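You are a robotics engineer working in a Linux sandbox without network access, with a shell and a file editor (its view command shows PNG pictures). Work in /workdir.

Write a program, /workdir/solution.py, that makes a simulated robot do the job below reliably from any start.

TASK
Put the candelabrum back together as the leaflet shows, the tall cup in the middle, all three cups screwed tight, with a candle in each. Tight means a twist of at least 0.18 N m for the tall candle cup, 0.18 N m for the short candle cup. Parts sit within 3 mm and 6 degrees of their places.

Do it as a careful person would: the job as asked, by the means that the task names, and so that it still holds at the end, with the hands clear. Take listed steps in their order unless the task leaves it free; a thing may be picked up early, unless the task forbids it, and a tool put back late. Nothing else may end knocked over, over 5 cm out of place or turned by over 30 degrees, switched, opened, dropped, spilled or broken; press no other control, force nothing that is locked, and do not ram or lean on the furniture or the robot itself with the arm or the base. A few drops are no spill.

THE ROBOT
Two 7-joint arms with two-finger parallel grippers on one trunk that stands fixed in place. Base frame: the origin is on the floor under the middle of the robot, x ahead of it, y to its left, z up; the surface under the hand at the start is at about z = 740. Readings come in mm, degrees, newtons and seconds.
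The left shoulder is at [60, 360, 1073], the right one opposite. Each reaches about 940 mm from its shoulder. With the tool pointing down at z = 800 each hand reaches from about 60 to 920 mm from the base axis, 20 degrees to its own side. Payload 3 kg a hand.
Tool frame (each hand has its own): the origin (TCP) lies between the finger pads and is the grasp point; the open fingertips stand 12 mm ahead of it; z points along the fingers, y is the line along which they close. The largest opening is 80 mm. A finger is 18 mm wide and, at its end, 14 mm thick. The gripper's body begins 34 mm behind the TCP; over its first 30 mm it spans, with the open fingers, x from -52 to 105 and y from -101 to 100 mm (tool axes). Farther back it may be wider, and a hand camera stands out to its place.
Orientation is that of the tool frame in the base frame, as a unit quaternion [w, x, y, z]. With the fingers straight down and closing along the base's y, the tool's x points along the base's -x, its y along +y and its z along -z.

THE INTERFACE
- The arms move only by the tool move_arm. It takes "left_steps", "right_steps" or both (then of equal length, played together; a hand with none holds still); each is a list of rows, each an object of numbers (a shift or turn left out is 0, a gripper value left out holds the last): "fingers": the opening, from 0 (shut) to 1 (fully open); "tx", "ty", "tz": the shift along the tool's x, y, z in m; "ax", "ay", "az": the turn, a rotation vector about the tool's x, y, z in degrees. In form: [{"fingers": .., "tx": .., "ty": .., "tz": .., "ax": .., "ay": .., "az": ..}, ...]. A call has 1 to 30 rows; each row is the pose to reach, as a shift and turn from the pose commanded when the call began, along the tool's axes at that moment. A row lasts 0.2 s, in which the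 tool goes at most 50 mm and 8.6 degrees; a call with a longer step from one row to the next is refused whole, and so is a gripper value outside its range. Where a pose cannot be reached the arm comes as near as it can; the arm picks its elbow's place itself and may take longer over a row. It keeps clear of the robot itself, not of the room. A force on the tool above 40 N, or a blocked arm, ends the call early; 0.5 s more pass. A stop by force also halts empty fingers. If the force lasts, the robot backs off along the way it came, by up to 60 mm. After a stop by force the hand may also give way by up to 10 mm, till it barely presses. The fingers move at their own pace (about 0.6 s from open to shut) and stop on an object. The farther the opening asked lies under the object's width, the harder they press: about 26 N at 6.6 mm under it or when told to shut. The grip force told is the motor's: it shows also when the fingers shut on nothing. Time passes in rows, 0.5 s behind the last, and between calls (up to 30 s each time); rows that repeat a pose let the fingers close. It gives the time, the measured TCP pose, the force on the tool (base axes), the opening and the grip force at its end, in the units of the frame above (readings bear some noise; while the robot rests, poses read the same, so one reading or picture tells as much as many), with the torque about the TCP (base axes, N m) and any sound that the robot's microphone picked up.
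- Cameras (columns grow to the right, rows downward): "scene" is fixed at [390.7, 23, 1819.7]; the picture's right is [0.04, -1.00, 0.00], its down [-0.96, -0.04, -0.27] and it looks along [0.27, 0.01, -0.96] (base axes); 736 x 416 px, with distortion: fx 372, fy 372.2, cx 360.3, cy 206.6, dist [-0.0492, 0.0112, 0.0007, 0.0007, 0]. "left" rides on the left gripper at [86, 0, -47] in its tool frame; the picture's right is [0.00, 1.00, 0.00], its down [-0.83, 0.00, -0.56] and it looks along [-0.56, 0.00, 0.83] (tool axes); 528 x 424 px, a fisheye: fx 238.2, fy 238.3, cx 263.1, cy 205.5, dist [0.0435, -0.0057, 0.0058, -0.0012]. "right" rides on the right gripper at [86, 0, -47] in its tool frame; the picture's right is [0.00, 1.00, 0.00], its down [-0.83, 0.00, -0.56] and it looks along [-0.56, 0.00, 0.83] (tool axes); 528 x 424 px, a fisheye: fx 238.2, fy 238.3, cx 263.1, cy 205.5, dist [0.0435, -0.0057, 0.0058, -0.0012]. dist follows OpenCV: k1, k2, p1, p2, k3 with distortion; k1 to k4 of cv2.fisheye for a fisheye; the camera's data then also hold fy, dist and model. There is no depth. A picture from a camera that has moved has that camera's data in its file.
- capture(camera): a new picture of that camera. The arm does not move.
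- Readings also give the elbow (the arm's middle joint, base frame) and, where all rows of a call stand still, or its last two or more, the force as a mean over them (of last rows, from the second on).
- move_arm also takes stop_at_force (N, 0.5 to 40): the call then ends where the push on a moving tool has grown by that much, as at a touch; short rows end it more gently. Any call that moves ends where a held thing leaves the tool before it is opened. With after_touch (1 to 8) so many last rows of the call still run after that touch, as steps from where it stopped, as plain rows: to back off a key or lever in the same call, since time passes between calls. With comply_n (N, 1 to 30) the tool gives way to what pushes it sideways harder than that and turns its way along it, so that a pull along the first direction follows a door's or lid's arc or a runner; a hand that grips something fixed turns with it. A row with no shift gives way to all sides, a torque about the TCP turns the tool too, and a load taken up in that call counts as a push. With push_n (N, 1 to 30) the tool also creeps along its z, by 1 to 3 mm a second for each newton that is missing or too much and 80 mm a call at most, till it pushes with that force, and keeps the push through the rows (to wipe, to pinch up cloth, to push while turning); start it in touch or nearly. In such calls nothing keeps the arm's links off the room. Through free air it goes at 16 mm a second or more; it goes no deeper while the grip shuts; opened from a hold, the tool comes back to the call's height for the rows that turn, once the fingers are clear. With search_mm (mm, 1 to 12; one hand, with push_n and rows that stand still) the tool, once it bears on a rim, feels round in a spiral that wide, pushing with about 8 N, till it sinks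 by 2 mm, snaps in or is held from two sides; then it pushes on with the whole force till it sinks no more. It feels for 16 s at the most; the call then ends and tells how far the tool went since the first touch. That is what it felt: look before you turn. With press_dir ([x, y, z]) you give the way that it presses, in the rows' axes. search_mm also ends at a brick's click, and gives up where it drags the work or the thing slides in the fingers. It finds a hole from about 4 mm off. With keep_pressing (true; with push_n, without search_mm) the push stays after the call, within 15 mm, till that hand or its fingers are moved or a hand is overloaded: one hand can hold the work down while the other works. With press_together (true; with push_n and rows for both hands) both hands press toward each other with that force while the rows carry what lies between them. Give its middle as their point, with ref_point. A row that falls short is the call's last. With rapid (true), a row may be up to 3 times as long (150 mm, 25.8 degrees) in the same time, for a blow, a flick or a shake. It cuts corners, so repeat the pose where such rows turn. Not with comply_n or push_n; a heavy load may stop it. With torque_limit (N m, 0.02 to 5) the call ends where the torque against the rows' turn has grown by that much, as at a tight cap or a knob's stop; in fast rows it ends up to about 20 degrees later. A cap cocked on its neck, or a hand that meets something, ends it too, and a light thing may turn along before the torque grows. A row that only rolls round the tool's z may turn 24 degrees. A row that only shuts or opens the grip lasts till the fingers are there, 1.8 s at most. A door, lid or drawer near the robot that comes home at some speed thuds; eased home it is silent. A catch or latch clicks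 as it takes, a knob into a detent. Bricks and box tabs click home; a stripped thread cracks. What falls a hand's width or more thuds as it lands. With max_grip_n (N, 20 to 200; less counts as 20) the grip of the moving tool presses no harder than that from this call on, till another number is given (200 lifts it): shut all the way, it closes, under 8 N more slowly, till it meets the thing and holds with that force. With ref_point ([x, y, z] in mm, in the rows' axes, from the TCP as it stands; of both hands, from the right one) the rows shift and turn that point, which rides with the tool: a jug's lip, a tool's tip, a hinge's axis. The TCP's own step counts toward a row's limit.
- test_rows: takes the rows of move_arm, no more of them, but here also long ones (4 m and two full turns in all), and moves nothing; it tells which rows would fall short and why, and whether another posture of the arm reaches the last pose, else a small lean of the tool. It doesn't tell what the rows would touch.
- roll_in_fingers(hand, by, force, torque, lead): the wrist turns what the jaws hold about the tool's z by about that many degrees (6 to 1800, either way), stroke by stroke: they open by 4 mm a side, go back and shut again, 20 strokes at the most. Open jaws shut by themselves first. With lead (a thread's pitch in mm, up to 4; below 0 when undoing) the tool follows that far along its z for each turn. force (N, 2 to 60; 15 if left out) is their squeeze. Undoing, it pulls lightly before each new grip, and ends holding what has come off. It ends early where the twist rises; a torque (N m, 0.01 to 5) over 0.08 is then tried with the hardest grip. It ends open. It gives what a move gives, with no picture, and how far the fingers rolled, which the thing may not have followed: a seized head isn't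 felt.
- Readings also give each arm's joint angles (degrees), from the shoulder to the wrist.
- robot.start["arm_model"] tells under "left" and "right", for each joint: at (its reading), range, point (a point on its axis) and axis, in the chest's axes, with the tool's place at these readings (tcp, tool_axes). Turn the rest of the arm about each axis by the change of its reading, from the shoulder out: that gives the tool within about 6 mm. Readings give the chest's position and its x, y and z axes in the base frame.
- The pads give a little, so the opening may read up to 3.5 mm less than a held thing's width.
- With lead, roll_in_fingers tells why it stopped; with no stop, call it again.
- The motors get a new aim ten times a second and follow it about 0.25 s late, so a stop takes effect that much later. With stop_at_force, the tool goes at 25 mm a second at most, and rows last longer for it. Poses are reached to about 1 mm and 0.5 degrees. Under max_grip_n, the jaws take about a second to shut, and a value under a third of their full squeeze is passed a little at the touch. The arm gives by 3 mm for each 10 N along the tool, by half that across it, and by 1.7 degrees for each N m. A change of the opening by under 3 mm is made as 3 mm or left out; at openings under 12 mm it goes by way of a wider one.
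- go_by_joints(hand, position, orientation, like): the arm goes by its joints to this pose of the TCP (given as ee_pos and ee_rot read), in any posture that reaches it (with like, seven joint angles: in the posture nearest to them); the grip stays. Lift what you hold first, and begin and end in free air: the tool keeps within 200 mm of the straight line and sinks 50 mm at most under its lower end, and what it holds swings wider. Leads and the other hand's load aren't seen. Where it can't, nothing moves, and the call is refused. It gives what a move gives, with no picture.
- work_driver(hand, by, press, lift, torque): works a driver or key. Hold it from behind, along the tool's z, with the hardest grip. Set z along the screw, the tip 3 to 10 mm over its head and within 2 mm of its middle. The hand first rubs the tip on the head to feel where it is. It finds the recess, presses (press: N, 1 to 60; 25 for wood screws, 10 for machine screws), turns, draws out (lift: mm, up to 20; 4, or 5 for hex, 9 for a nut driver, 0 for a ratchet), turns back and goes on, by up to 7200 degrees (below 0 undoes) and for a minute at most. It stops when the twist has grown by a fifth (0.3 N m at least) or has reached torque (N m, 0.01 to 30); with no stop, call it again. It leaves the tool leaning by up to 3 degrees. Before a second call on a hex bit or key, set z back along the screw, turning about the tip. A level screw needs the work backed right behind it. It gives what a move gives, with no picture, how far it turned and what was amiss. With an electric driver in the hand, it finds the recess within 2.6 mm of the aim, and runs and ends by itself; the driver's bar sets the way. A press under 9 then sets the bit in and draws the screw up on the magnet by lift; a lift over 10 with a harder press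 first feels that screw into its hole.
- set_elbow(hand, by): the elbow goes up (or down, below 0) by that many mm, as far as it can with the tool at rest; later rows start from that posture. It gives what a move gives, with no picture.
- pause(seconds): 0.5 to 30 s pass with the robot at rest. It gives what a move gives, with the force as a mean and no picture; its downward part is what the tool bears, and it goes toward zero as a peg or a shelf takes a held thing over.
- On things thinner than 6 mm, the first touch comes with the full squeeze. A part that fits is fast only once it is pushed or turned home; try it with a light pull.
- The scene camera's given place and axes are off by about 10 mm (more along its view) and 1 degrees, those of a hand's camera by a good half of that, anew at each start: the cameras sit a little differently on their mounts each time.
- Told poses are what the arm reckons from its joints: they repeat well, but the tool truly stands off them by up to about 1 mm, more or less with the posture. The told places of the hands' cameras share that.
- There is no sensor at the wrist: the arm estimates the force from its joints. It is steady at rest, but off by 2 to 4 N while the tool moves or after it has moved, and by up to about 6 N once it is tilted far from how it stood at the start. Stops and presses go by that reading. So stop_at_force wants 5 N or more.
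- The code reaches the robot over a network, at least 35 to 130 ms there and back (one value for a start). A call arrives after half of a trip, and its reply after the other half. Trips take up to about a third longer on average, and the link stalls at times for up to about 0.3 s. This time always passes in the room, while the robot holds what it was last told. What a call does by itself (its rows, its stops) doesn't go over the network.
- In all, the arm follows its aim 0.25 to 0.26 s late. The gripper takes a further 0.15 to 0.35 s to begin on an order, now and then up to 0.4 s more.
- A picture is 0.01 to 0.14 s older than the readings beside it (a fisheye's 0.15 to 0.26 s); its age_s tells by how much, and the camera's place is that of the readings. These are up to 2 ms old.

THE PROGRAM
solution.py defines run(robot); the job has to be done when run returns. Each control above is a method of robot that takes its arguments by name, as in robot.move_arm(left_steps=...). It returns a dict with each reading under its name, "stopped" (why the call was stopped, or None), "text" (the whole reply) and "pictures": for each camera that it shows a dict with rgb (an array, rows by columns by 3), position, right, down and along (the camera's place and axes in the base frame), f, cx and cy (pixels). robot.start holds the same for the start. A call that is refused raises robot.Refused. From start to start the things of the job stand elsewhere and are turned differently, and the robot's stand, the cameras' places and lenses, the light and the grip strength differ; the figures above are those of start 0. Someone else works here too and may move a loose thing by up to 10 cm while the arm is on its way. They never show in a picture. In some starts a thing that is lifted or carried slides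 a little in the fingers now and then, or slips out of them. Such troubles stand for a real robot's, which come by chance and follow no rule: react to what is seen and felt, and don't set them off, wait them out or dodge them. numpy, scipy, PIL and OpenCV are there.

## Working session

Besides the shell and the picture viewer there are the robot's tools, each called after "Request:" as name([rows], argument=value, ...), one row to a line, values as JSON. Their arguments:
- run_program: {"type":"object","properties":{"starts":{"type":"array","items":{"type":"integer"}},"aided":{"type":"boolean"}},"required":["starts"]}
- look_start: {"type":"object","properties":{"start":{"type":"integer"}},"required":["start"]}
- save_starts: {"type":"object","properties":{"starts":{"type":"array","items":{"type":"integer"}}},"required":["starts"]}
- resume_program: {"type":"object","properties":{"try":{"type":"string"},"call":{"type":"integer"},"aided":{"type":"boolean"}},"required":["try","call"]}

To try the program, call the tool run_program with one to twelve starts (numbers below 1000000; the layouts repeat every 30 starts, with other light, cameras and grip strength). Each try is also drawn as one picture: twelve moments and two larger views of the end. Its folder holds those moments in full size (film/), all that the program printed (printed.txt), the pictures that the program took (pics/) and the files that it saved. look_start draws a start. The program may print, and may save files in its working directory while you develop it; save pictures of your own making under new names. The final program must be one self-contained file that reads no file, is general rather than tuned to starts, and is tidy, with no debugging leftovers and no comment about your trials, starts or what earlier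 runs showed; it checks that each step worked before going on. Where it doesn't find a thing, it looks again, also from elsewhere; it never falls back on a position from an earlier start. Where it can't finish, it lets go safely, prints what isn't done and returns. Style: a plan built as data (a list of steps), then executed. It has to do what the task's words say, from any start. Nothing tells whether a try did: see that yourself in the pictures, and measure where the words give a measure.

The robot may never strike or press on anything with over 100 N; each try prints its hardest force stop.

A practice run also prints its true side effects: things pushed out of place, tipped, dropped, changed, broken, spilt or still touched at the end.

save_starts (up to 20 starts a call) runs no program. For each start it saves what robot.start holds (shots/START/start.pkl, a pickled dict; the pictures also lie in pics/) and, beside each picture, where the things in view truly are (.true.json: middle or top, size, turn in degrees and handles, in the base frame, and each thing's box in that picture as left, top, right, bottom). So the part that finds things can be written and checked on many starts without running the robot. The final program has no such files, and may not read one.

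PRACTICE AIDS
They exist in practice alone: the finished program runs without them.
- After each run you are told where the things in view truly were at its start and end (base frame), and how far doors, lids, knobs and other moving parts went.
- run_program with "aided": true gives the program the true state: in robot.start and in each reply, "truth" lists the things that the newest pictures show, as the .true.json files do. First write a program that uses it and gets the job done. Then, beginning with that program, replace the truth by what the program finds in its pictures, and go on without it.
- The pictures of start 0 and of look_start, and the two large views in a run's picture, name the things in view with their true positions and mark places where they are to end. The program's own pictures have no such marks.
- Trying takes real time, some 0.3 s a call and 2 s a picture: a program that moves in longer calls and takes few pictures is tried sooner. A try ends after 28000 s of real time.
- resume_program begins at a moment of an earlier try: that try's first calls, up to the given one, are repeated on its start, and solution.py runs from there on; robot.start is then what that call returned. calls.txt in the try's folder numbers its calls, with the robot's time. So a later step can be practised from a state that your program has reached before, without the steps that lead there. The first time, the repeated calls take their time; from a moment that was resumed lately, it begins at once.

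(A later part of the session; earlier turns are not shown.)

```bash
cd /workdir && cat src/h_lookout.py src/i_worker.py
```

```text
# ---------------------------------------------------------------- keeping track of the parts

OUTLOOKS = {                    # (x, y, yaw, pitch) from which the cameras cover the table
    "right": ((430, -150, 0, -20), (520, -130, 80, -15), (720, -170, 80, -10), (700, -130, 0, -10),
              (620, -90, -70, -15)),
    "left": ((440, 360, 0, -20), (500, 300, -85, -15), (720, 320, -85, -10), (720, 380, 0, -10),
             (740, 300, 80, -10), (520, 270, 80, -15), (660, 170, 0, -10))}
OUTLOOK_HEIGHT = 1030.0


def outlooks(hand, height=OUTLOOK_HEIGHT, aside=0.0):
    return [hand.arm.within_reach(np.array([x, y + aside * hand.arm.inward, height, yaw, pitch], float))
            for x, y, yaw, pitch in OUTLOOKS[hand.name]]


def gap_between(a, b):
    """How far two parts are apart as seen from above."""
    a, b = columns(a)[:, None], columns(b)[None]
    return (np.linalg.norm(a[..., :2] - b[..., :2], axis=2) - a[..., 2] - b[..., 2]).min()


class Lookout(Bench):
    """Finds the parts, and notices when they are moved."""

    def __init__(self, robot):
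        super().__init__(robot)
        self.parts = [replace(resting(kind, (-500, 0), tilt=kind.tilts[0]), state="lost")
                      for kind, count in INVENTORY.items() for _ in range(count)]
        self.base = self.parts[0]
        self.rod = Part(ROD, self.base.pos, state="fitted")
        self.parts.append(self.rod)
        self.seats = {self.rod: (MIDDLE, 0.0)}      # each fitted part's post and height
        self.swing = 0.0                            # the direction of the cross arm
        self.oddities = []                          # places of patches that have been looked into

    def which(self, *states):
        return [part for part in self.parts if part.state in states]

    def post(self, side):
        """The point of the table under the rod, or under one of the cross arm's studs."""
        return self.base.pos + side * STUD_OUT * heading(self.swing)

    def seated(self, kind, side, height):
        return Part(kind, self.post(side) + height * UP, turn(self.swing * UP), "fitted")

    def arrange(self):
        """Moves the fitted parts along with the base and the cross arm."""
        for part, seat in self.seats.items():
            placed = self.seated(part.kind, *seat)
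            part.pos, part.rot, part.state = placed.pos, placed.rot, "fitted"

    def put(self, part, seen):
        part.moves += part.state == "lost" or apart(part.middle, seen.middle) > 6
        part.pos, part.rot, part.state, part.tumbled = seen.pos, seen.rot, "loose", False
        self.arrange()

    def hiding(self, view, part):
        """A mask of where other parts cover this one, or blend in with it."""
        camera = view.pose()[0]
        far = np.linalg.norm(part.middle - camera)
        return view.cover([other for other in self.which("loose", "fitted") if other is not part and (
            other.kind.stuff == part.kind.stuff or np.linalg.norm(other.middle - camera) < far)], 1)

    def refit(self, part, views, freedoms=None, reaches=(5, 3, 2)):
        return fit(part, views, freedoms, reaches, {view: self.hiding(view, part) for view in views})

    def survey(self):
        """Looks the table over, calibrates the cameras, finds the parts and maps the room."""
        views = []
        for hand in (self.right, self.left):
            own = []
            for pose in outlooks(hand):
                self.travel(hand, pose)
                own.append(hand.look())
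            hand.eye.tint = np.median([view.table_tint() for view in own], 0)
            calibrate_roughly(hand.eye, own)
            views += own
        self.identify(views)
        for part in self.which("loose"):
            for view in seeing(views, part):
                note_sighting(view, part, self.hiding(view, part))
        for hand in self.hands:
            calibrate(hand.eye)
        for part in self.which("loose"):
            self.put(part, self.refit(part, seeing(views, part))[0])
        self.identify(views)
        self.room = Room(views, self.which("loose", "fitted"))
        if self.which("lost"):
            self.find_lost(self.left)
            self.room = Room(views, self.parts)

    def identify(self, views):
        """Looks for the lost parts in these views: first for the large ones, then for the small."""
        for large in (True, False):
            lost = [part for part in self.which("lost") if (part.kind in (BASE, ARM)) == large]
            known = self.which("loose") if self.base.state == "lost" else self.which("loose", "fitted")
            found = [entry for kind in dict.fromkeys(part.kind for part in lost)
                     for entry in candidates([part for part in lost if part.kind is kind], views, known)]
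            for support, seen in sorted(found, key=lambda entry: -entry[0]):
                wanted = [part for part in lost if part.kind is seen.kind and part.state == "lost"]
                if (wanted and support > self.proof_needed(seen)
                        and all(gap_between(seen, other) > -8 for other in self.which("loose"))):
                    self.put(min(wanted, key=lambda part: apart(part.middle, seen.middle)), seen)

    def proof_needed(self, seen):
        """The support that a find needs: more if it's off the bare table, or has fallen over."""
        if self.room and self.room.lookup(self.room.leaning, seen.middle) == 0:
            return 1.0
        if self.room and self.room.lookup(self.room.low, seen.middle) == 0:
            return 0.68
        return 0.25 if seen.kind is BASE else 0.42 if seen.tilts[0] == seen.kind.tilts[0] else 0.55

    def strays(self, view):
        """(stuff, place) for the patches on the bare table that no known part explains."""
        for stuff in ("brass", "ruby", "wax", "marble"):
            known = [part for part in self.which("loose", "fitted")]
            for middle, area, _ in blobs(view, stuff, known):
                place = view.on_level(middle, TABLE + 15)
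                size = np.sqrt(area) / view.scale(place)
                if (size > (45 if stuff == "marble" else 14) and apart(place, view.pose()[0]) < 280
                        and self.room.lookup(self.room.edge, place) > 20
                        and distance_to(np.vstack([columns(part) for part in known]), place) > 8
                        and all(apart(place, other) > 25 for other in self.oddities)):
                    self.oddities.append(place)
                    yield stuff, place

    def is_there(self, part, view):
        """Whether the picture shows the part where it should be; None if it can't tell."""
        hidden, own = self.hiding(view, part), view.cover([part]) > 0
        votes, camera = view.votes(part.kind.stuff, hidden)[own], view.pose()[0]
        if (apart(part.middle, camera) > min(330, 1.7 * (camera[2] - part.middle[2]))
                or view.shows(part.at(part.kind.points)).mean() < 0.6
                or np.abs(votes).sum() <= 0.5 * own.sum()):
            return None
        if votes.sum() > 0.3 * np.abs(votes).sum():
            return True
        seen, support = fit(part, [view], reaches=(5, 3, 2), hidden={view: hidden})
        return support > 0.3 and apart(seen.middle, part.middle) < 8

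    def follow_swing(self, view):
        """Turns the model of the fitted cross arm to where the picture shows it; tells by how much."""
        riders = [part for part, (post, _) in self.seats.items()
                  if part.kind is ARM or (post != MIDDLE and part.kind.stuff == "brass")]
        others = [part for part in self.which("loose", "fitted") if part not in (self.base, *riders)]
        votes = view.votes("brass", view.cover(others, 1))

        def count(by):
            spin, foot = turn(by * UP), self.base.pos
            shown = votes[view.cover([replace(part, pos=foot + spin @ (part.pos - foot), rot=spin @ part.rot)
                                      for part in riders]) > 0]
            return shown.sum(), np.abs(shown).sum()

        if count(0)[1] < 500:
            return 0.0
        for turnings in (range(-6, 7, 3), sorted(range(-180, 180, 3), key=abs)):
            rough = max(turnings, key=lambda by: count(by)[0] - abs(by))
            by = max(rough + np.arange(-2, 2.1, 0.5), key=lambda by: count(by)[0])
            agreed, shown = count(by)
            if agreed > 0.5 * shown:
                self.swing += by * (abs(by) > 2)
                self.arrange()
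                return by
        return 0.0

    def look(self, hand):
        """Takes a picture and holds the parts against it; none may have been moved."""
        view, turned = hand.look(), 0.0
        if (self.cross_arm().state == "fitted" and apart(self.base.pos, view.pose()[0]) < 260
                and self.is_there(self.base, view) is not False):
            turned = self.follow_swing(view)
        there = {part: self.is_there(part, view) for part in self.which("loose")}
        before = {part: part.middle for part in there}
        for part in there:
            if there[part] is False:
                part.state = "lost"
        self.identify([view])
        for stuff, place in list(self.strays(view)):
            for part in there:
                if (there[part] is None and part.kind.stuff == stuff
                        and apart(part.middle, place) < 115 + part.kind.radius):
                    part.state = "lost"
        for part, place in before.items():
            if part.state == "lost" or apart(part.middle, place) > 6:
                raise Upset(f"the {part.kind.name} isn't where it was")
        if abs(turned) > 7:
            raise Upset("the cross arm has turned")
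        return view

    def find_lost(self, hand):
        """Looks from one place after another till all parts are found, with this hand first."""
        if not self.which("lost"):
            return
        last = self.which("lost")[0].middle
        height = max(OUTLOOK_HEIGHT - 40, 45 + max(part.span[1] for part in self.standing()))
        height += 55 if hand.held else 0
        places = [(hand, hand.arm.within_reach(np.r_[last[:2] - 30 * heading(yaw)[:2], height, yaw, -10]))
                  for yaw in yaw_of(last - hand.arm.shoulder) + hand.arm.inward * np.array([0, 90])
                  if last[0] > 0]
        for aside in (0.0, 70.0):
            for looker in sorted(self.hands, key=lambda each: apart(each.arm.shoulder, last)):
                poses = outlooks(looker, max(height, OUTLOOK_HEIGHT), aside)
                places += [(looker, pose) for pose in sorted(poses, key=lambda pose: apart(pose, last))]
        views = []
        for looker, pose in places:
            try:
                self.travel(looker, pose)
            except NoWay:
                continue
            views.append(looker.look())
            self.identify(views[-6:])
            if not self.which("lost"):
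                return
            for part in self.which("lost"):
                part.tumbled |= len(views) >= 2
        raise Failed("can't find the " + " and the ".join(part.kind.name for part in self.which("lost")))

    def topmost(self, side):
        """What the next part goes onto at this post: the bright threaded end of the rod or stud, or a cup."""
        stack = [part for part, (post, _) in self.seats.items() if post == side and part.kind.hole]
        if stack and stack[-1].kind in CUPS:
            return stack[-1]
        radius, top = (ROD if side == MIDDLE else STUD).profile[-1]
        top += 0.0 if side == MIDDLE else self.cross_arm().pos[2] - TABLE
        foot = max([top - 15.2] + [part.pos[2] + part.kind.hole[1] - TABLE for part in stack])
        end = Kind("end of the post", "steel", ((radius, foot), (radius, top - 0.5), (radius - 0.5, top)))
        return self.seated(end, side, 0.0)

    def cross_arm(self):
        return next(part for part in self.parts if part.kind is ARM)

    def aim(self, view, side):
        """Where the top of this post is, by this picture."""
        top = self.topmost(side)
        hidden = {view: self.hiding(view, top)} if top.kind in CUPS else None
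        seen, support = max((fit(replace(top, pos=top.pos + (x, y, 0)), [view],
                                 shifts((1, 0, 0), (0, 1, 0), doubt=2.0), (5, 3, 2, 2), hidden)
                             for x in (0, -3, 3) for y in (0, -3, 3)),
                            key=lambda entry: entry[1] - 0.02 * apart(entry[0].pos, top.pos))
        if support < 0.45:
            self.base.state = "lost"
            raise Upset(f"the {top.kind.name} isn't to be seen")
        if side == MIDDLE:
            self.put(self.base, replace(self.base, pos=self.base.pos + seen.pos - top.pos))
        else:
            self.swing += wrap(yaw_of(side * (seen.pos - self.base.pos)) - self.swing)
            self.arrange()
        return seen.at((0, 0, seen.kind.height))

    def check_hold(self, hand, view):
        """Takes the held part's place between the fingers from the picture, and follows it if it has slid."""
        bare, part = View(hand.eye, view.lens, view.tool_pos, view.tool_rot, view.opening), hand.carried()
        across = shifts(hand.rot[:, 1], doubt=0.5)
        sliding = shifts(UP, doubt=3.0) + shifts(hand.rot[:, 0], doubt=0.3) + turns(hand.rot[:, 1], doubt=2.0)
        seen, support = fit(part, [bare], across + sliding, (14, 7, 3, 2))
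        if support < 0.4 or np.abs(seen.at(part.kind.points) - part.at(part.kind.points)).max() < 2.5:
            seen, support = fit(part, [bare], across, (3, 2))
        if support >= 0.4:
            hand.hold = replace(seen, pos=(seen.pos - hand.pos) @ hand.rot, rot=hand.rot.T @ seen.rot)

    def is_seated(self, part, view):
        """Whether the picture shows a fitted part at its place, rather than higher up or not at all."""
        alike = [other for other in self.which("loose", "fitted")
                 if other is not part and other.kind.stuff in (part.kind.stuff, "steel")]
        votes = view.votes(part.kind.stuff, view.cover(alike, 1))
        agreed, rise = max((votes[view.cover([replace(part, pos=part.pos + rise * UP)]) > 0].sum(), rise)
                           for rise in range(-4, 40, 2))
        return agreed > 0 and rise <= 4


# ---------------------------------------------------------------- handling the parts

PITCHES = (0, 12, -12, 24, -24, -35, -47)       # of grasps on parts that stand
TIPPING_PITCHES = (24, -48, 20, 29, -44, -53)   # and on parts that lie
HOVER = 40.0                    # how far over a post a part waits while the camera takes aim
WORKING_REACH = 765.0           # the farthest from a shoulder that the rod can be worked on
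TIGHT = 0.3                     # N m


class Worker(Lookout):
    """Picks the parts up, puts them down or onto the candelabrum, and screws the cups tight."""

    def __init__(self, robot):
        super().__init__(robot)
        self.wanted = None          # the part for which others are being moved aside

    def main_hand(self):
        return min(self.hands, key=lambda hand: apart(hand.arm.shoulder, self.base.pos))

    def grasps(self, part, obstacles=None):
        """(hand, pose) for the grasps from which the part can be stood up, the best first."""
        obstacles = [other for other in (self.standing() if obstacles is None else obstacles) if other is not part]
        tight = []
        for pitch in PITCHES if part.rot[2, 2] > 0.9 else TIPPING_PITCHES:
            poses = np.array([pose for pose in grasp_poses(part, pitch)
                              if abs(upright_pitch(hold_of(part, pose))) < 72])
            for hand in (self.main_hand(), self.other(self.main_hand())):
                pose, gap = self.easiest(hand, poses, hover_over(part), part.kind.width + SPARE,
                                         obstacles, target=part)
                if gap > 5:
                    yield hand, pose
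                elif gap:
                    tight.append((hand, pose))
        yield from tight

    def pick(self, hand, part, grasp):
        """Takes hold of the part; the camera checks its place twice on the way down."""
        kind, opening = part.kind, part.kind.width + SPARE
        hover = raised(grasp, hover_over(part))
        high = hand.arm.within_reach(raised(hover, max(0.0, TABLE + 215 - hover[2])))
        stops = [high, hover] if self.clearance(hand, high[None], opening, self.standing())[0] > 5 else [hover]
        for pose in stops:
            self.travel(hand, pose, opening)
            view = self.look(hand)
            note_sighting(view, part, self.hiding(view, part))
        calibrate(hand.eye)
        seen, support = self.refit(part, [view])
        if support < (0.2 if part is self.base else 0.4):
            part.state = "lost"
            raise Upset(f"the {kind.name} doesn't look as expected")
        self.put(part, seen)
        if part is self.base:
            self.aim(view, MIDDLE)
        grasp = min(grasp_poses(part, grasp[4]), key=lambda pose: abs(pose[3] - grasp[3]))
        hand.go(raised(grasp, hover_over(part) - 15), pace=20.0)
        if hand.lower(grasp, 10, pace=12.0) > 3:
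            raise Upset(f"the fingers met something beside the {kind.name}")
        hold = hold_of(part, hand.pose)
        hand.grip(0)
        if abs(hand.opening - kind.width) > 3:
            hand.grip(max(opening, hand.opening + SPARE))
            part.state = "lost"
            raise Upset(f"the fingers didn't shut on the {kind.name}")
        hand.held, hand.hold, part.state = part, hold, "held"

    def free_spots(self, hand, part):
        """Places on the bare table, clear of the other parts and the candelabrum, the handiest first."""
        spots = np.mgrid[380:840:20, -280:500:20, TABLE:TABLE + 1].reshape(3, -1).T
        size = np.linalg.norm(part.kind.points[:, :2], axis=1).max()
        gaps = np.minimum(distance_to([c for other in self.standing(part) for c in columns(other)], spots),
                          self.room.lookup(self.room.edge, spots)) - size
        to_rod, to_giver, to_taker = (np.linalg.norm((spots - point)[:, :2], axis=1) for point in (
            self.base.pos, hand.arm.shoulder, self.main_hand().arm.shoulder))
        cost = (np.abs(to_giver - 480).clip(120) + np.abs(to_taker - 520).clip(150) + 0.2 * to_rod
                - 2 * gaps.clip(0, 70))
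        cost[(gaps < 18) | (to_rod < 170 + size)] = np.inf
        if self.wanted not in (None, part):
            cost[np.linalg.norm((spots - self.wanted.middle)[:, :2], axis=1) < 170 + size] = np.inf
        for _ in range(30):
            if np.isfinite(cost.min()):
                spot = spots[cost.argmin()]
                cost[np.linalg.norm(spots - spot, axis=1) < 45] = np.inf
                yield spot

    def resting_pose(self, hand, part, hold):
        """A pose that stands the part where the main hand can take it from straight above, now or later."""
        others, opening = self.standing(part), part.kind.width + SPARE
        later = others + [self.seated(FINISHED, MIDDLE, 0.0)]
        for spot in self.free_spots(hand, part):
            pose, gap = self.easiest(hand, np.array([held_at(hold, spot, yaw) for yaw in YAWS]), 30.0,
                                     opening, others, hold=hold)
            if gap > 3:
                there = resting(part.kind, spot, yaw_of(tool_axes(pose) @ hold.rot[:, 0]))
                if self.easiest(self.main_hand(), grasp_poses(there, 0), hover_over(there), opening, later)[1] > 6:
                    return pose
        return None

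    def put_down(self, hand):
        """Stands the held part on a free spot."""
        pose = self.resting_pose(hand, hand.held, hand.hold)
        if pose is None:
            raise Upset(f"there is no free spot for the {hand.held.kind.name}")
        spot = pose[:3] + tool_axes(pose) @ hand.hold.pos
        self.travel(hand, raised(pose, 30))
        self.check_hold(hand, self.look(hand))
        pose = held_at(hand.hold, spot, pose[3])
        hand.go(raised(pose, 9), pace=15.0)
        for _ in range(3):
            if hand.lower(raised(pose, -2.5), 5, pace=3.0) < 5.5:
                break
        part = hand.release()
        self.put(part, resting(part.kind, part.middle, yaw_of(part.rot[:, 0])))
        hand.go(raised(hand.pose, hover_over(part)), pace=20.0)

    def carry_base(self, hand, goal):
        """Carries the held base to the goal, no higher than the parts on the way ask for."""
        way = [resting(BASE, spot) for spot in np.linspace(self.base.pos, goal, 10)]
        lift = 11 + max([TABLE] + [part.span[1] + 6 for part in self.which("loose")
                                   if any(gap_between(part, passing) < 5 for passing in way)]) - TABLE
        start = hand.pose
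        end = start + np.r_[(goal - self.base.pos)[:2], 0, 0, 0]
        hand.go(raised(start, lift), raised(end, lift), raised(end, 11), pace=10.0)
        hand.go(end, pace=2.5)
        self.put(self.base, resting(BASE, hand.release().pos))
        hand.go(raised(hand.pose, HOVER), pace=20.0)

    def approach(self, hand, hold, step, obstacles=None):
        """The pose that holds the part right on top of its post, if the hand has room to put it on."""
        if abs(upright_pitch(hold)) > 30:
            return None
        obstacles = [part for part in obstacles or self.standing()
                     if part.kind is ARM or apart(part.pos, self.post(step.post)) > 5]
        depth = min(step.entry - step.seat - 4, 22.0)
        foot = self.post(step.post) + (step.entry - depth) * UP
        yaws = self.swing + np.arange(-360, 361, 15)
        if step.kind is ARM:
            yaws = self.swing + HALF_TURNS - yaw_of(tool_axes(held_at(hold, foot, 0.0)) @ hold.rot[:, 0])
        pose, _ = self.easiest(hand, np.array([held_at(hold, foot, yaw) for yaw in yaws]), depth + HOVER,
                               step.kind.width + SPARE, obstacles)
        return None if pose is None else raised(pose, depth)

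    def mount(self, hand, step, entry):
        """Takes aim, threads the held part onto its post and lets go of it."""
        part = hand.held
        self.travel(hand, raised(entry, HOVER))
        view = self.look(hand)
        self.check_hold(hand, view)
        entry = held_at(hand.hold, self.aim(view, step.post), entry[3])
        try:
            self.thread(hand, step, entry)
            hand.release()
        except Dropped:
            hand.grip(step.kind.width + SPARE)
        self.seats[part] = step.post, step.seat
        self.arrange()
        hand.go(raised(entry, 15) if step.kind is CANDLE else raised(entry, HOVER), pace=25.0)
        if not self.is_seated(part, self.look(hand)):
            del self.seats[part]
            part.state = "lost"
            raise Upset(f"the {step.kind.name} isn't at its place")

    def thread(self, hand, step, entry):
        """Lowers the part to its seat, or till the rod nears the palm; feels for the hole where it catches."""
        depths = np.arange(step.entry - step.seat + 1.0, 0.0, -1.0)
        gaps = self.clearance(hand, np.array([raised(entry, -depth) for depth in depths]), 80.0, [self.rod])
        goal = raised(entry, -depths[(gaps > -2).argmax()])
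        hand.go(raised(entry, 6), pace=20.0)
        for _ in range(4):
            if hand.lower(goal, 6) < 3.5:
                return
            before = hand.pos[2]
            hand.rows([{}] * 3, push_n=6, search_mm=3, press_dir=(-UP @ hand.rot).tolist())
            if hand.pos[2] < goal[2] + 3.5:
                return
            if hand.pos[2] > before - 1.5:
                break
            goal[:2] = hand.pos[:2]
        raise Upset(f"the {step.kind.name} doesn't go onto its post")

    def tighten(self, step):
        """Takes the cup on this post from straight above and screws it down till the twist is reached."""
        cup, opening = self.topmost(step.post), step.kind.width + SPARE
        for hand in sorted(self.hands, key=lambda each: apart(each.pos, cup.pos)):
            grasp, _ = self.easiest(hand, grasp_poses(cup, 0), HOVER, opening, self.standing(cup))
            if grasp is not None:
                break
        else:
            raise Failed(f"no hand reaches the {step.kind.name}")
        self.travel(hand, raised(grasp, HOVER), opening)
        grasp[:2] = self.aim(self.look(hand), step.post)[:2]
        hand.go(raised(grasp, 20), pace=20.0)
        if hand.lower(grasp, 10, pace=12.0) > 3:
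            raise Upset(f"the fingers met something beside the {step.kind.name}")
        for _ in range(3):
            stop = hand.call("roll_in_fingers", hand=hand.name, by=1440, force=15, torque=TIGHT, lead=1.25)
            if stop:
                break
        hand.go(raised(hand.pose, HOVER), pace=25.0)
        if "torque asked" not in (stop or ""):
            raise Upset(f"the {step.kind.name} didn't come tight")
        self.seats[cup] = step.post, step.seat
        self.arrange()
        if not self.is_seated(cup, self.look(hand)):
            raise Upset(f"the {step.kind.name} isn't screwed right down")
```

```bash
cd /workdir && cat src/j_plan.py; cat dev/spy.py dev/run_spy.py dev/fake.py dev/rv.py dev/c5.py dev/ed.py dev/why.py
```

```text
# ---------------------------------------------------------------- the plan

@dataclass(eq=False)
class Step:
    action: str                 # put or tighten
    kind: Kind
    post: int
    seat: float                 # the height of the part's foot over the table afterwards
    entry: float = 179.0        # the height of what it goes onto or into

    def __str__(self):
        return f"{self.action} the {self.kind.name} ({'middle' if self.post == MIDDLE else 'side'})"


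PLAN = [
    Step("put", BELL, MIDDLE, 35.0),
    Step("put", STEM, MIDDLE, 55.0),
    Step("put", BALL, MIDDLE, 95.0),
    Step("put", COLLAR, MIDDLE, 123.0),
    Step("put", ARM, MIDDLE, 133.0),
    Step("put", SPOOL, MIDDLE, 145.0),
    Step("put", PAN, MIDDLE, 163.0),
    Step("put", TALL_CUP, MIDDLE, 171.0),
    Step("tighten", TALL_CUP, MIDDLE, 166.5),
    Step("put", PAN, ONE_SIDE, 145.0, 160.0),
    Step("put", PAN, OTHER_SIDE, 145.0, 160.0),
    Step("put", SHORT_CUP, OTHER_SIDE, 152.5, 160.0),
    Step("tighten", SHORT_CUP, OTHER_SIDE, 148.5),
    Step("put", SHORT_CUP, ONE_SIDE, 152.5, 160.0),
    Step("tighten", SHORT_CUP, ONE_SIDE, 148.5),
    Step("put", CANDLE, ONE_SIDE, 167.5, 184.5),
    Step("put", CANDLE, OTHER_SIDE, 167.5, 184.5),
    Step("put", CANDLE, MIDDLE, 194.5, 211.5),
]
TRIES = 14                      # for each step; handing a part on or moving one aside counts, too


class Job(Worker):
    """Works the plan off."""

    def __init__(self, robot):
        super().__init__(robot)
        self.to_do = list(PLAN)

    def work(self):
        self.persist(self.survey)
        while self.to_do:
            self.persist(lambda: self.advance(self.to_do[0]))
            self.to_do.pop(0)

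    def persist(self, task):
        """Repeats the task till it's through; it returns False while it isn't."""
        for _ in range(TRIES):
            try:
                if task() is not False:
                    return
            except Upset as upset:
                print(f"Trying again: {upset}.")
                self.back_off()
        raise Failed("it went wrong too often")

    def busy_hand(self):
        return max(self.hands, key=lambda hand: (bool(hand.held), apart(hand.pos, PARKED[hand.name])))

    def back_off(self):
        hand = self.busy_hand()
        if hand.pos[2] < TABLE + 260:
            with suppress(Upset):
                hand.go(hand.arm.within_reach(raised(hand.pose, 55)), pace=20.0)

    def advance(self, step):
        """Does the step, or the next thing that it needs; tells whether it's done."""
        self.find_lost(self.busy_hand())
        hand = self.busy_hand()
        if not hand.held:
            if self.cross_arm().state != "fitted" and self.make_room(step):
                return False
            if step.action == "tighten":
                self.tighten(step)
                return True
            hand = self.fetch(step)
        entry = self.approach(hand, hand.hold, step) if hand.held.kind is step.kind else None
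        if entry is None:
            self.put_down(hand)
            return False
        self.mount(hand, step, entry)
        return True

    def fetch(self, step):
        """Picks up a part for the step: if it can, so that it can go straight to its post."""
        parts = sorted((part for part in self.which("loose") if part.kind is step.kind),
                       key=lambda part: apart(part.pos, self.base.pos))
        self.wanted = None
        for part in parts:
            for hand, grasp in self.grasps(part):
                if self.approach(hand, hold_of(part, grasp), step) is not None and self.gets_to(hand, part, grasp):
                    self.pick(hand, part, grasp)
                    return hand
        return self.pick_to_move(min(parts, key=lambda part: not any(self.grasps(part))))

    def gets_to(self, hand, part, grasp):
        return self.find_route(hand, raised(grasp, hover_over(part)), part.kind.width + SPARE) is not None

    def pick_to_move(self, part, waiting=()):
        """Picks up the part to put it elsewhere, or else a neighbour that keeps the fingers from it."""
        for hand, grasp in self.grasps(part):
            if self.gets_to(hand, part, grasp) and self.resting_pose(hand, part, hold_of(part, grasp)) is not None:
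                self.pick(hand, part, grasp)
                return hand
        neighbours = sorted((other for other in self.which("loose") if other not in (self.base, part, *waiting)),
                            key=lambda other: gap_between(other, part))
        for count, neighbour in enumerate(neighbours[:8] if len(waiting) < 2 else (), 1):
            if any(self.grasps(part, [other for other in self.standing() if other not in neighbours[:count]])):
                self.wanted = part
                return self.pick_to_move(neighbour, (*waiting, part))
        raise Failed(f"no hand can get at the {part.kind.name}")

    def make_room(self, step):
        """Moves the base if it stands badly, or a part that the cross arm would shut in; tells if it did."""
        self.wanted = None
        if not self.suits(self.base.pos):
            self.move_base()
            return True
        shut_in = self.choose_swing() if step.kind is ARM else None
        if shut_in:
            self.put_down(self.pick_to_move(shut_in[0]))
        return bool(shut_in)

    def swings(self):
        """Tries directions for the cross arm; for each that suits all steps, yields the finished stack."""
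        hand = self.main_hand()
        across = yaw_of(self.base.pos - hand.arm.shoulder) + 90 * hand.arm.inward
        for by in (0, 15, -15, 30, -30, 45, -45, 60, -60, 75, -75, 90):
            self.swing, built = across + by, self.which("fitted")
            for step in (step for step in self.to_do if step.action == "put"):
                model = resting(step.kind, (0, 0))
                holds = [hold_of(model, grasp_pose(model, 0, pitch))
                         for pitch in ((0, 12) if step.kind is CANDLE else (0,))]
                if all(self.approach(hand, hold, step, built) is None for hold in holds):
                    break
                built.append(self.seated(step.kind, step.post, step.seat))
            else:
                yield built

    def choose_swing(self):
        """Sets the direction of the cross arm that shuts in the fewest parts, and returns these."""
        near = [part for part in self.which("loose")
                if part.kind not in (BASE, ARM) and apart(part.pos, self.base.pos) < 330]
        options = []
        for built in self.swings():
            options.append(([part for part in near if not any(self.grasps(part, [self.base, *built[:-1]]))], self.swing))
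            if not options[-1][0]:
                break
        shut_in, self.swing = min(options, key=lambda option: len(option[0]))
        return shut_in

    def suits(self, spot):
        """Whether all can be put together with the base at this spot."""
        home = self.base.pos
        self.base.pos = spot
        self.arrange()
        site = [self.base, *self.which("fitted")]
        suits = (apart(spot, self.main_hand().arm.shoulder) < WORKING_REACH
                 and all(any(self.grasps(part, site)) for part in self.which("loose") if part is not self.base
                         and apart(part.pos, spot) < 330 and gap_between(part, self.base) > 0)
                 and any(self.swings()))
        self.base.pos = home
        self.arrange()
        return suits

    def move_base(self):
        """Carries the base to the nearest spot that suits, or first takes a part away from there."""
        others = [part for part in self.which("loose") if part is not self.base]
        spots = self.base.pos + np.mgrid[-240:241:15, -240:241:15, 0:1].reshape(3, -1).T
        spots = spots[(self.room.lookup(self.room.edge, spots) > 85)
                      & (np.linalg.norm((spots - self.main_hand().arm.shoulder)[:, :2], axis=1) < WORKING_REACH - 8)]
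        in_the_way = np.array([distance_to(columns(part), spots) < 88 for part in others])
        cost = np.linalg.norm(spots - self.base.pos, axis=1) + 90 * in_the_way.sum(0)
        for _ in range(30):
            best = cost.argmin()
            if self.suits(spots[best] + 0.0):
                break
            cost[np.linalg.norm(spots - spots[best], axis=1) < 25] = np.inf
        else:
            raise Failed("there is no place to work on the base")
        if in_the_way[:, best].any():
            self.wanted = resting(BASE, spots[best])
            self.put_down(self.pick_to_move(others[in_the_way[:, best].argmax()]))
            return
        for hand, grasp in self.grasps(self.base):
            ends = np.array([raised(grasp + np.r_[by[:2], 0, 0, 0], lift) for lift in (0, 85)
                             for by in (np.zeros(3), spots[best] - self.base.pos)])
            if self.clearance(hand, ends, BASE.width + SPARE, others).min() > 1:
                self.pick(hand, self.base, grasp)
                self.carry_base(hand, spots[best])
                return
        raise Failed("the base is out of reach")

    def stand_back(self):
        """Puts down what a hand still holds, and takes both hands away."""
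        for hand in sorted(self.hands, key=lambda each: each is not self.busy_hand()):
            for _ in range(3):
                try:
                    if hand.held:
                        self.put_down(hand)
                    self.travel(hand, PARKED[hand.name])
                    break
                except Upset:
                    self.back_off()


def run(robot):
    job = Job(robot)
    try:
        job.work()
        print("The candelabrum is put together.")
    except Failed as failure:
        print(f"Gave up: {failure}. Not done: " + "; ".join(map(str, job.to_do)) + ".")
    job.stand_back()
import pickle, json, os, sys, time
class Spy:
    """dev only: logs every call and keeps the pictures"""
    def __init__(s,robot):
        s.r=robot; s.start=robot.start; s.Refused=robot.Refused; s.n=0; s.last=dict(robot.start); s.T=time.time()
        if 'arm_model' in robot.start: pickle.dump({k:v for k,v in robot.start.items() if k!='pictures'},open('start.pkl','wb'))
    def __getattr__(s,name):
        def f(**kw):
            r=getattr(s.r,name)(**kw); s.n+=1; s.last.update(r)
            rec={k:v for k,v in r.items() if k not in('pictures','text','arm_model','chest position','chest axes')}
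            rec['text']=[l for l in r['text'].split('\n') if not l.startswith(('left','right','chest','t:','stops so','truth'))][:4]
            rec.update(n=s.n,call=name,real=round(time.time()-s.T),kw={k:(v if not k.endswith('steps') else [len(v),v[-1]]) for k,v in kw.items()})
            with open('trace.jsonl','a') as o: o.write(json.dumps(rec,default=lambda x:np.asarray(x).tolist())+'\n')
            if name=='capture' and kw['camera']!='scene':
                h=kw['camera']
                pickle.dump({'pic':r['pictures'][h],'hand':h,'pos':s.last[h+'_ee_pos'],'rot':s.last[h+'_ee_rot'],'opening':s.last[h+'_gripper_width'],'truth':r.get('truth')},open(f'v{s.n:04d}.pkl','wb'))
            return r
        return f


def _log(*a):
    with open('log.txt','a') as o: print(f"[{_SPY.n} t={_SPY.last['t']:.0f}]",*a,file=o)
def _d(x):
    if isinstance(x,Part): return f"{x.kind.name}@{np.round(x.pos,1).tolist()}"
    if isinstance(x,Hand): return x.name
    if isinstance(x,np.ndarray): return str(np.round(x,1).tolist())
    if isinstance(x,View): return 'view'
    if isinstance(x,tuple): return '('+' '.join(map(_d,x))+')'
    if isinstance(x,float): return f'{x:.2f}'
    return str(x)[:60]
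def _wrap(cls,name,before=True):
    f=getattr(cls,name)
    def g(s,*a,**k):
        if before: _log(name,*map(_d,a))
        try: r=f(s,*a,**k)
        except Exception as e:
            _log('  !!',name,type(e).__name__,e); raise
        if not before: _log('  ',name,*map(_d,a),'->',_d(r))
        return r
    setattr(cls,name,g)
for _n in ('pick','put_down','carry_base','mount','tighten','move_base'): _wrap(Job,_n)
for _n in ('aim','is_seated'): _wrap(Job,_n,False)
_wrap(Hand,'lower',False)
_put=Job.put
def _put2(s,part,seen):
    if part.state=='lost' or apart(part.middle,seen.middle)>1.5: _log('   put',part.state,_d(part),'->',_d(seen),np.round(seen.rot[:,2],2))
    _put(s,part,seen)
Job.put=_put2
_ch=Job.check_hold
def _ch2(s,hand,view):
    a=hand.hold; _ch(s,hand,view)
    if hand.hold is not a: _log('   hold changed',_d(a),_d(hand.hold),np.round(turn_of(hand.hold.rot@a.rot.T),1))
Job.check_hold=_ch2
_look=Hand.look
def _look2(s):
    v=_look(s); J=_JOB[0]
    pickle.dump({'fix':s.eye.fix,'tint':s.eye.tint,'parts':[(p.kind.name,p.pos,p.rot,p.state) for p in J.parts],'swing':J.swing,
                 'hold':s.held and (s.held.kind.name,s.hold.pos,s.hold.rot)},open(f's{_SPY.n:04d}.pkl','wb'))
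    return v
Hand.look=_look2
_JOB=[]
_init=Job.__init__
def _init2(s,r): _init(s,r); _JOB.append(s)
Job.__init__=_init2
_survey=Job.survey
def _survey2(s):
    _survey(s); pickle.dump(dict(s.room.__dict__),open('room.pkl','wb')); _log('surveyed',np.round(s.left.eye.fix,2),np.round(s.right.eye.fix,2))
Job.survey=_survey2
_run=run
def run(robot):
    global _SPY
    _SPY=Spy(robot)
    try: _run(_SPY)
    except Exception:
        import traceback; print(traceback.format_exc()[-1200:])
    print('calls',_SPY.n,'t',_SPY.last['t'],'real',round(time.time()-_SPY.T))
# kinematic dry run of the planner
import sys; sys.path.insert(0,'/workdir/dev')
from tv import *
import os
S=src()
np.set_printoptions(precision=1,suppress=True)
def quat(R): return np.roll(Rotation.from_matrix(R).as_quat(),1).tolist()
class Fake:
    class Refused(Exception): pass
    def __init__(s,st):
        s.start=pickle.load(open(f'/workdir/shots/{st}/start.pkl','rb')); s.t=0; s.n=0; s.resets=0; s.worst=(99,); s.J=None
        s.arm={h:S.Arm(h,s.start) for h in S.HANDS}; s.q={h:np.array(s.start[h+'_joint angles']) for h in S.HANDS}
        s.p={h:np.array(s.start[h+'_ee_pos']) for h in S.HANDS}; s.R={h:qmat(s.start[h+'_ee_rot']) for h in S.HANDS}; s.w={h:80. for h in S.HANDS}
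    def reply(s,stop=None):
        s.n+=1; r={'stopped':stop,'t':s.t}
        for h in S.HANDS: r.update({h+'_ee_pos':s.p[h].tolist(),h+'_ee_rot':quat(s.R[h]),h+'_joint angles':s.q[h].tolist(),h+'_gripper_width':s.w[h]})
        return r
    def move_arm(s,left_steps=None,right_steps=None,**kw):
        h='left' if left_steps else 'right'; rows=left_steps or right_steps; assert len(rows)<=30
        p0,R0=s.p[h],s.R[h]; s.t+=0.5; A=s.arm[h]; hand=getattr(s.J,h)
        for r in rows:
            p=p0+R0@np.array([r.get(k,0) for k in('tx','ty','tz')])*1000; R=R0@S.turn([r.get(k,0) for k in('ax','ay','az')])
            d=np.linalg.norm(p-s.p[h]); assert d<=50 and np.linalg.norm(S.turn_of(R.T@s.R[h]))<8.6
            s.t+=max(0.2,d/25 if 'stop_at_force' in kw else 0); s.p[h],s.R[h]=p,R
            yaw=S.yaw_of(np.cross(R[:,1],S.UP)); pose=np.r_[p,yaw,np.degrees(np.arctan2(R[:,2]@S.heading(yaw),-R[2,2]))]
            s.q[h]=A.follow(A.follow(s.q[h],pose),pose)
            lim=np.array(s.start['arm_model'][h]['range']); m=min((s.q[h]-lim[:,0]).min(),(lim[:,1]-s.q[h]).min())
            if m<0: print('   JOINT LIMIT',h,s.q[h],pose)
            if s.J.room:
                B=A.link_balls(s.q[h][None])[0]; pts,ax,_,_=A.chain(s.q[h][None])
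                g=(np.minimum(s.J.room.distance(B[:,:3]),S.distance_to([c for q in s.J.standing() for c in S.columns(q)],B[:,:3]))-B[:,3])
                if g.min()<s.worst[0]: s.worst=(round(g.min()),int(g.argmin()),pose.round().tolist())
            if 'fingers' in r:
                s.w[h]=r['fingers']*80
                if r['fingers']==0:
                    s.t+=1; s.w[h]=min(s.J.which('loose'),key=lambda q:np.linalg.norm(q.at((0,0,q.kind.grip))-p)).kind.width
        return s.reply()
    def go_by_joints(s,hand,position,orientation,like): s.q[hand]=np.array(like); s.t+=1.5; s.resets+=1; return s.reply()
    def roll_in_fingers(s,**kw): s.t+=80; return s.reply('torque asked')
class Generic:
    wall=555.; edge=None
    def distance(s,p): return np.minimum(np.minimum(s.wall-p[...,1],0.9*(960-p[...,0]+0.42*(p[...,2]-740))),np.maximum(900-p[...,0],p[...,2]-775))
    def lookup(s,_,p): return np.minimum(np.minimum(s.wall-p[...,1],p[...,0]-335),np.minimum(p[...,1]+290,900-p[...,0]))
S.note_sighting=lambda *a:None; S.calibrate=lambda *a:None
class Dry(S.Job):
    def survey(s):
        for h in (s.right,s.left):
            for pose in S.outlooks(h): s.travel(h,pose)
        T=s.T
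        for p in s.parts[:-1]:
            t=next(t for t in T if t.kind is p.kind); T.remove(t); s.put(p,t)
        f=f'/workdir/out/room{s.st}.pkl'
        if os.path.exists(f): s.room=S.Room.__new__(S.Room); s.room.__dict__.update(pickle.load(open(f,'rb')))
        else: s.room=Generic(); s.room.wall=max(555,max(p.pos[1]+60 for p in s.parts))
    def look(s,h): s.pics+=1
    def hiding(s,*a): pass
    def refit(s,p,*a): return p,1
    def aim(s,v,side): t=s.topmost(side); return t.at((0,0,t.kind.height))
    def check_hold(s,*a): pass
    def is_seated(s,*a): return True
    def pick(s,h,p,g): s.log.append(f"{h.name[0].upper()}:{p.kind.name.split()[0][:4]}"+(f"/{g[4]:.0f}" if abs(g[4])>1 else '')); super().pick(h,p,g)
    def carry_base(s,h,g): s.log.append(f"->{(g-s.base.pos)[:2]}"); super().carry_base(h,g)
    def put_down(s,h): s.log.append('v'); super().put_down(h)
def dry(st,seed=None):
    r=Fake(st); J=r.J=Dry(r); J.T=true_parts(S,truth(st)); J.st=st; J.log=[]; J.pics=0; t0=time.time()
    if seed is not None:
        rng=np.random.default_rng(seed*100+st)
        for p in [J.T[0],*rng.choice(J.T[1:],3,replace=False)]:
            for _ in range(50):
                q=S.replace(p,pos=p.pos+rng.uniform(40,100)*S.heading(rng.uniform(0,360)))
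                if all(S.gap_between(q,o)>10 for o in J.T if o is not p) and 370<q.pos[0]<860 and -250<q.pos[1]<480: p.pos=q.pos; break
    try: J.work(); res='ok'
    except S.Failed as e: res=f'FAILED {e} at {J.to_do[0]}'
    J.stand_back()
    print(st,res,f't={r.t:.0f} calls={r.n} pics={J.pics} resets={r.resets} cpu={time.time()-t0:.0f} worst={r.worst} swing={J.swing:.0f}\n    ',' '.join(J.log),flush=True)
if __name__=='__main__':
    seed=int(os.environ['SEED']) if 'SEED' in os.environ else None
    for st in map(int,sys.argv[1:]): dry(st,seed)
# recorded runs: views with the program's state
import sys; sys.path.insert(0,'/workdir/dev')
from tr import *
np.set_printoptions(precision=2,suppress=True,linewidth=170)
S=src()
K={k.name:k for k in (*S.INVENTORY,S.ROD)}; K['dinner candle']=S.CANDLE
def numbers(run): return [int(f[-8:-4]) for f in sorted(glob.glob(f'/workdir/runs/{run}/v0*.pkl'))]
def rec(run,n,eyes=None):
    v=pickle.load(open(f'/workdir/runs/{run}/v{n:04d}.pkl','rb')); s=pickle.load(open(f'/workdir/runs/{run}/s{n:04d}.pkl','rb'))
    if eyes: eye=eyes[v['hand']]
    else: eye=S.Eye(); eye.fix=s['fix']; eye.tint=s['tint']
    R=qmat(v['rot']); P=np.array(v['pos']); load=None
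    if s['hold']: load=S.Part(K[s['hold'][0]],P+R@s['hold'][1],R@s['hold'][2],'held')
    V=S.View(eye,v['pic'],P,R,v['opening'],load); V.truth=v['truth']; V.state=s; V.n=n; V.hand=v['hand']
    V.parts=[S.Part(K[a],b,c,d) for a,b,c,d in s['parts']]
    return V
def img(V,parts=(),z=1.5,flip=True):
    im=cv2.resize(np.ascontiguousarray(V.rgb[...,::-1]).astype(np.uint8),None,fx=z,fy=z,interpolation=cv2.INTER_CUBIC)
    for p in parts:
        for q in V.project(S.outline(V,p)[0]): cv2.circle(im,tuple(((q+0.5)*z*16-8).astype(int).tolist()),10,(0,255,0),-1,cv2.LINE_AA,4)
    im=np.ascontiguousarray(im[::-1,::-1]); cv2.putText(im,str(V.n),(4,14),0,0.5,(0,255,255),1); return im
# replays look/aim/is_seated on recorded views, with the true swing disturbed
import sys; sys.path.insert(0,'/workdir/dev')
from rv import *
import re
class R: pass
def job_at(run,V):
    r=R(); r.start=pickle.load(open(f'/workdir/runs/{run}/start.pkl','rb')); J=S.Job(r)
    J.room=S.Room.__new__(S.Room); J.room.__dict__.update(pickle.load(open(f'/workdir/runs/{run}/room.pkl','rb')))
    J.swing=V.state['swing']
    for p,q in zip(J.parts,V.parts): p.pos,p.rot,p.state,p.moves=q.pos,q.rot,q.state,1
    for p in sorted(J.parts[:-1],key=lambda p:p.pos[2]):
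        if p.state=='fitted': J.seats[p]=(int(round((p.pos-J.base.pos)@S.heading(J.swing)/85)),p.pos[2]-740)
    h=getattr(J,V.hand); h.eye=V.eye; h.look=lambda:V
    return J,h
if __name__=='__main__':
  for run in sys.argv[1:]:
    log=open(f'/workdir/runs/{run}/log.txt').read()
    for n in numbers(run)[12:]:
        V=rec(run,n); J,h=job_at(run,V); t={t['name']:t for t in V.truth}; out=''
        if J.which('lost'): continue
        if J.cross_arm().state=='fitted' and 'cross arm' in t:
            J.swing+=S.wrap(2*(t['cross arm']['yaw']-J.swing))/2; J.swing+=[0,4,-5,12,-25][n%5]; J.arrange()
            e0=S.wrap(2*(t['cross arm']['yaw']-J.swing))/2
        t0=time.time()
        try: J.look(h)
        except S.Upset as e: out+=f' [{e}]'
        if J.cross_arm().state=='fitted' and 'cross arm' in t: out+=f" swing err {e0:.0f}->{S.wrap(2*(t['cross arm']['yaw']-J.swing))/2:.1f} d={S.apart(J.base.pos,V.pose()[0]):.0f}"
        m=re.search(rf'\[{n} t=\d+\]    aim view (-?\d)',log)
        if m:
            try: a=J.aim(V,int(m[1])); out+=f' aim{m[1]} {a}'
            except S.Upset as e: out+=f' AIM {e}'
        m=re.search(rf'\[{n} t=\d+\]    is_seated ([a-z ]+)@(\[.*\])',log)
        if m:
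            p=min((p for p in J.which('fitted') if p.kind.name==m[1]),key=lambda p:np.linalg.norm(p.pos-eval(m[2])))
            lo=S.replace(p); res=[J.is_seated(p,V)]; p.pos=p.pos-9*S.UP; res.append(J.is_seated(p,V)); out+=f' seated {m[1]} {[bool(x) for x in res]}'
        if out: print(run[-2:],n,f'{time.time()-t0:.1f}s',out,flush=True)
def sub(p,*pairs):
    p='/workdir/src/'+p if '/' not in p else p
    s=open(p).read()
    for a,b in pairs:
        assert s.count(a)==1,(p,a,s.count(a)); s=s.replace(a,b)
    open(p,'w').write(s)
def between(p,a,b,new):
    p='/workdir/src/'+p if '/' not in p else p
    s=open(p).read(); assert s.count(a)==1,(p,a,s.count(a)); i=s.index(a); j=s.index(b,i+1) if b else len(s)
    open(p,'w').write(s[:i]+new+s[j:])
import sys; sys.path.insert(0,'/workdir/dev')
from fake import *
def setup(st):
    r=Fake(st); J=r.J=Dry(r); J.T=true_parts(S,truth(st)); J.st=st; J.log=[]; J.pics=0; J.survey(); return J
def culprit(J,h,pose,opening,parts,target=None):
    q,ok=h.arm.solve(pose[None])
    if not ok[0]: return (-100,'reach '+str(q[0].round()))
    tips=S.finger_balls(opening); B=np.vstack([tips,S.PALM_BALLS]); M=pose[:3]+B[:,:3]@S.tool_axes(pose).T; L=h.arm.link_balls(q)[0]
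    M=np.vstack([M,L[:,:3]]); R=np.r_[B[:,3],L[:,3]]; names=['tip']*len(tips)+[f'palm{tuple(int(v) for v in b[:3])}' for b in S.PALM_BALLS]+[f'link{i}' for i in range(len(L))]
    out=[]
    for p in parts: d=S.distance_to(S.columns(p),M)-R; out.append((round(d.min()),p.kind.name,names[d.argmin()]))
    d=J.room.distance(M)-R; out.append((round(d.min()),'room',names[d.argmin()],M[d.argmin()].round().tolist()))
    d=(M[:,2]-740-R)[len(tips):]; out.append((round(d.min()),'table',names[len(tips)+d.argmin()]))
    if target:
        d=(S.distance_to(S.columns(target),M)-R)[len(tips):]+2
        if d.min()<0: out.append((round(d.min())-20,'target',names[len(tips)+d.argmin()]))
    return min(out)
def why(J,p,pitches=S.PITCHES,hands=None):
    print(J.st,p.kind.name,p.middle,'yaw',round(S.yaw_of(p.rot[:,0])),'base',J.base.pos)
    for h in hands or [J.left]:
      for pitch in pitches:
        res=[(min((culprit(J,h,S.raised(g,l),p.kind.width+16,J.standing(p),p) for l in (0,40)),key=lambda c:c[0]),g[3]) for g in S.grasp_poses(p,pitch)]
        b=max(res,key=lambda e:e[0][0]); print('   ',h.name,pitch,round(b[1]),b[0])
if __name__=='__main__':
    k=getattr(S,sys.argv[1])
    for st in map(int,sys.argv[2:]):
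        J=setup(st); why(J,next(p for p in J.parts if p.kind is k),*([S.TIPPING_PITCHES,J.hands] if k is S.TALL_CUP else []))
```

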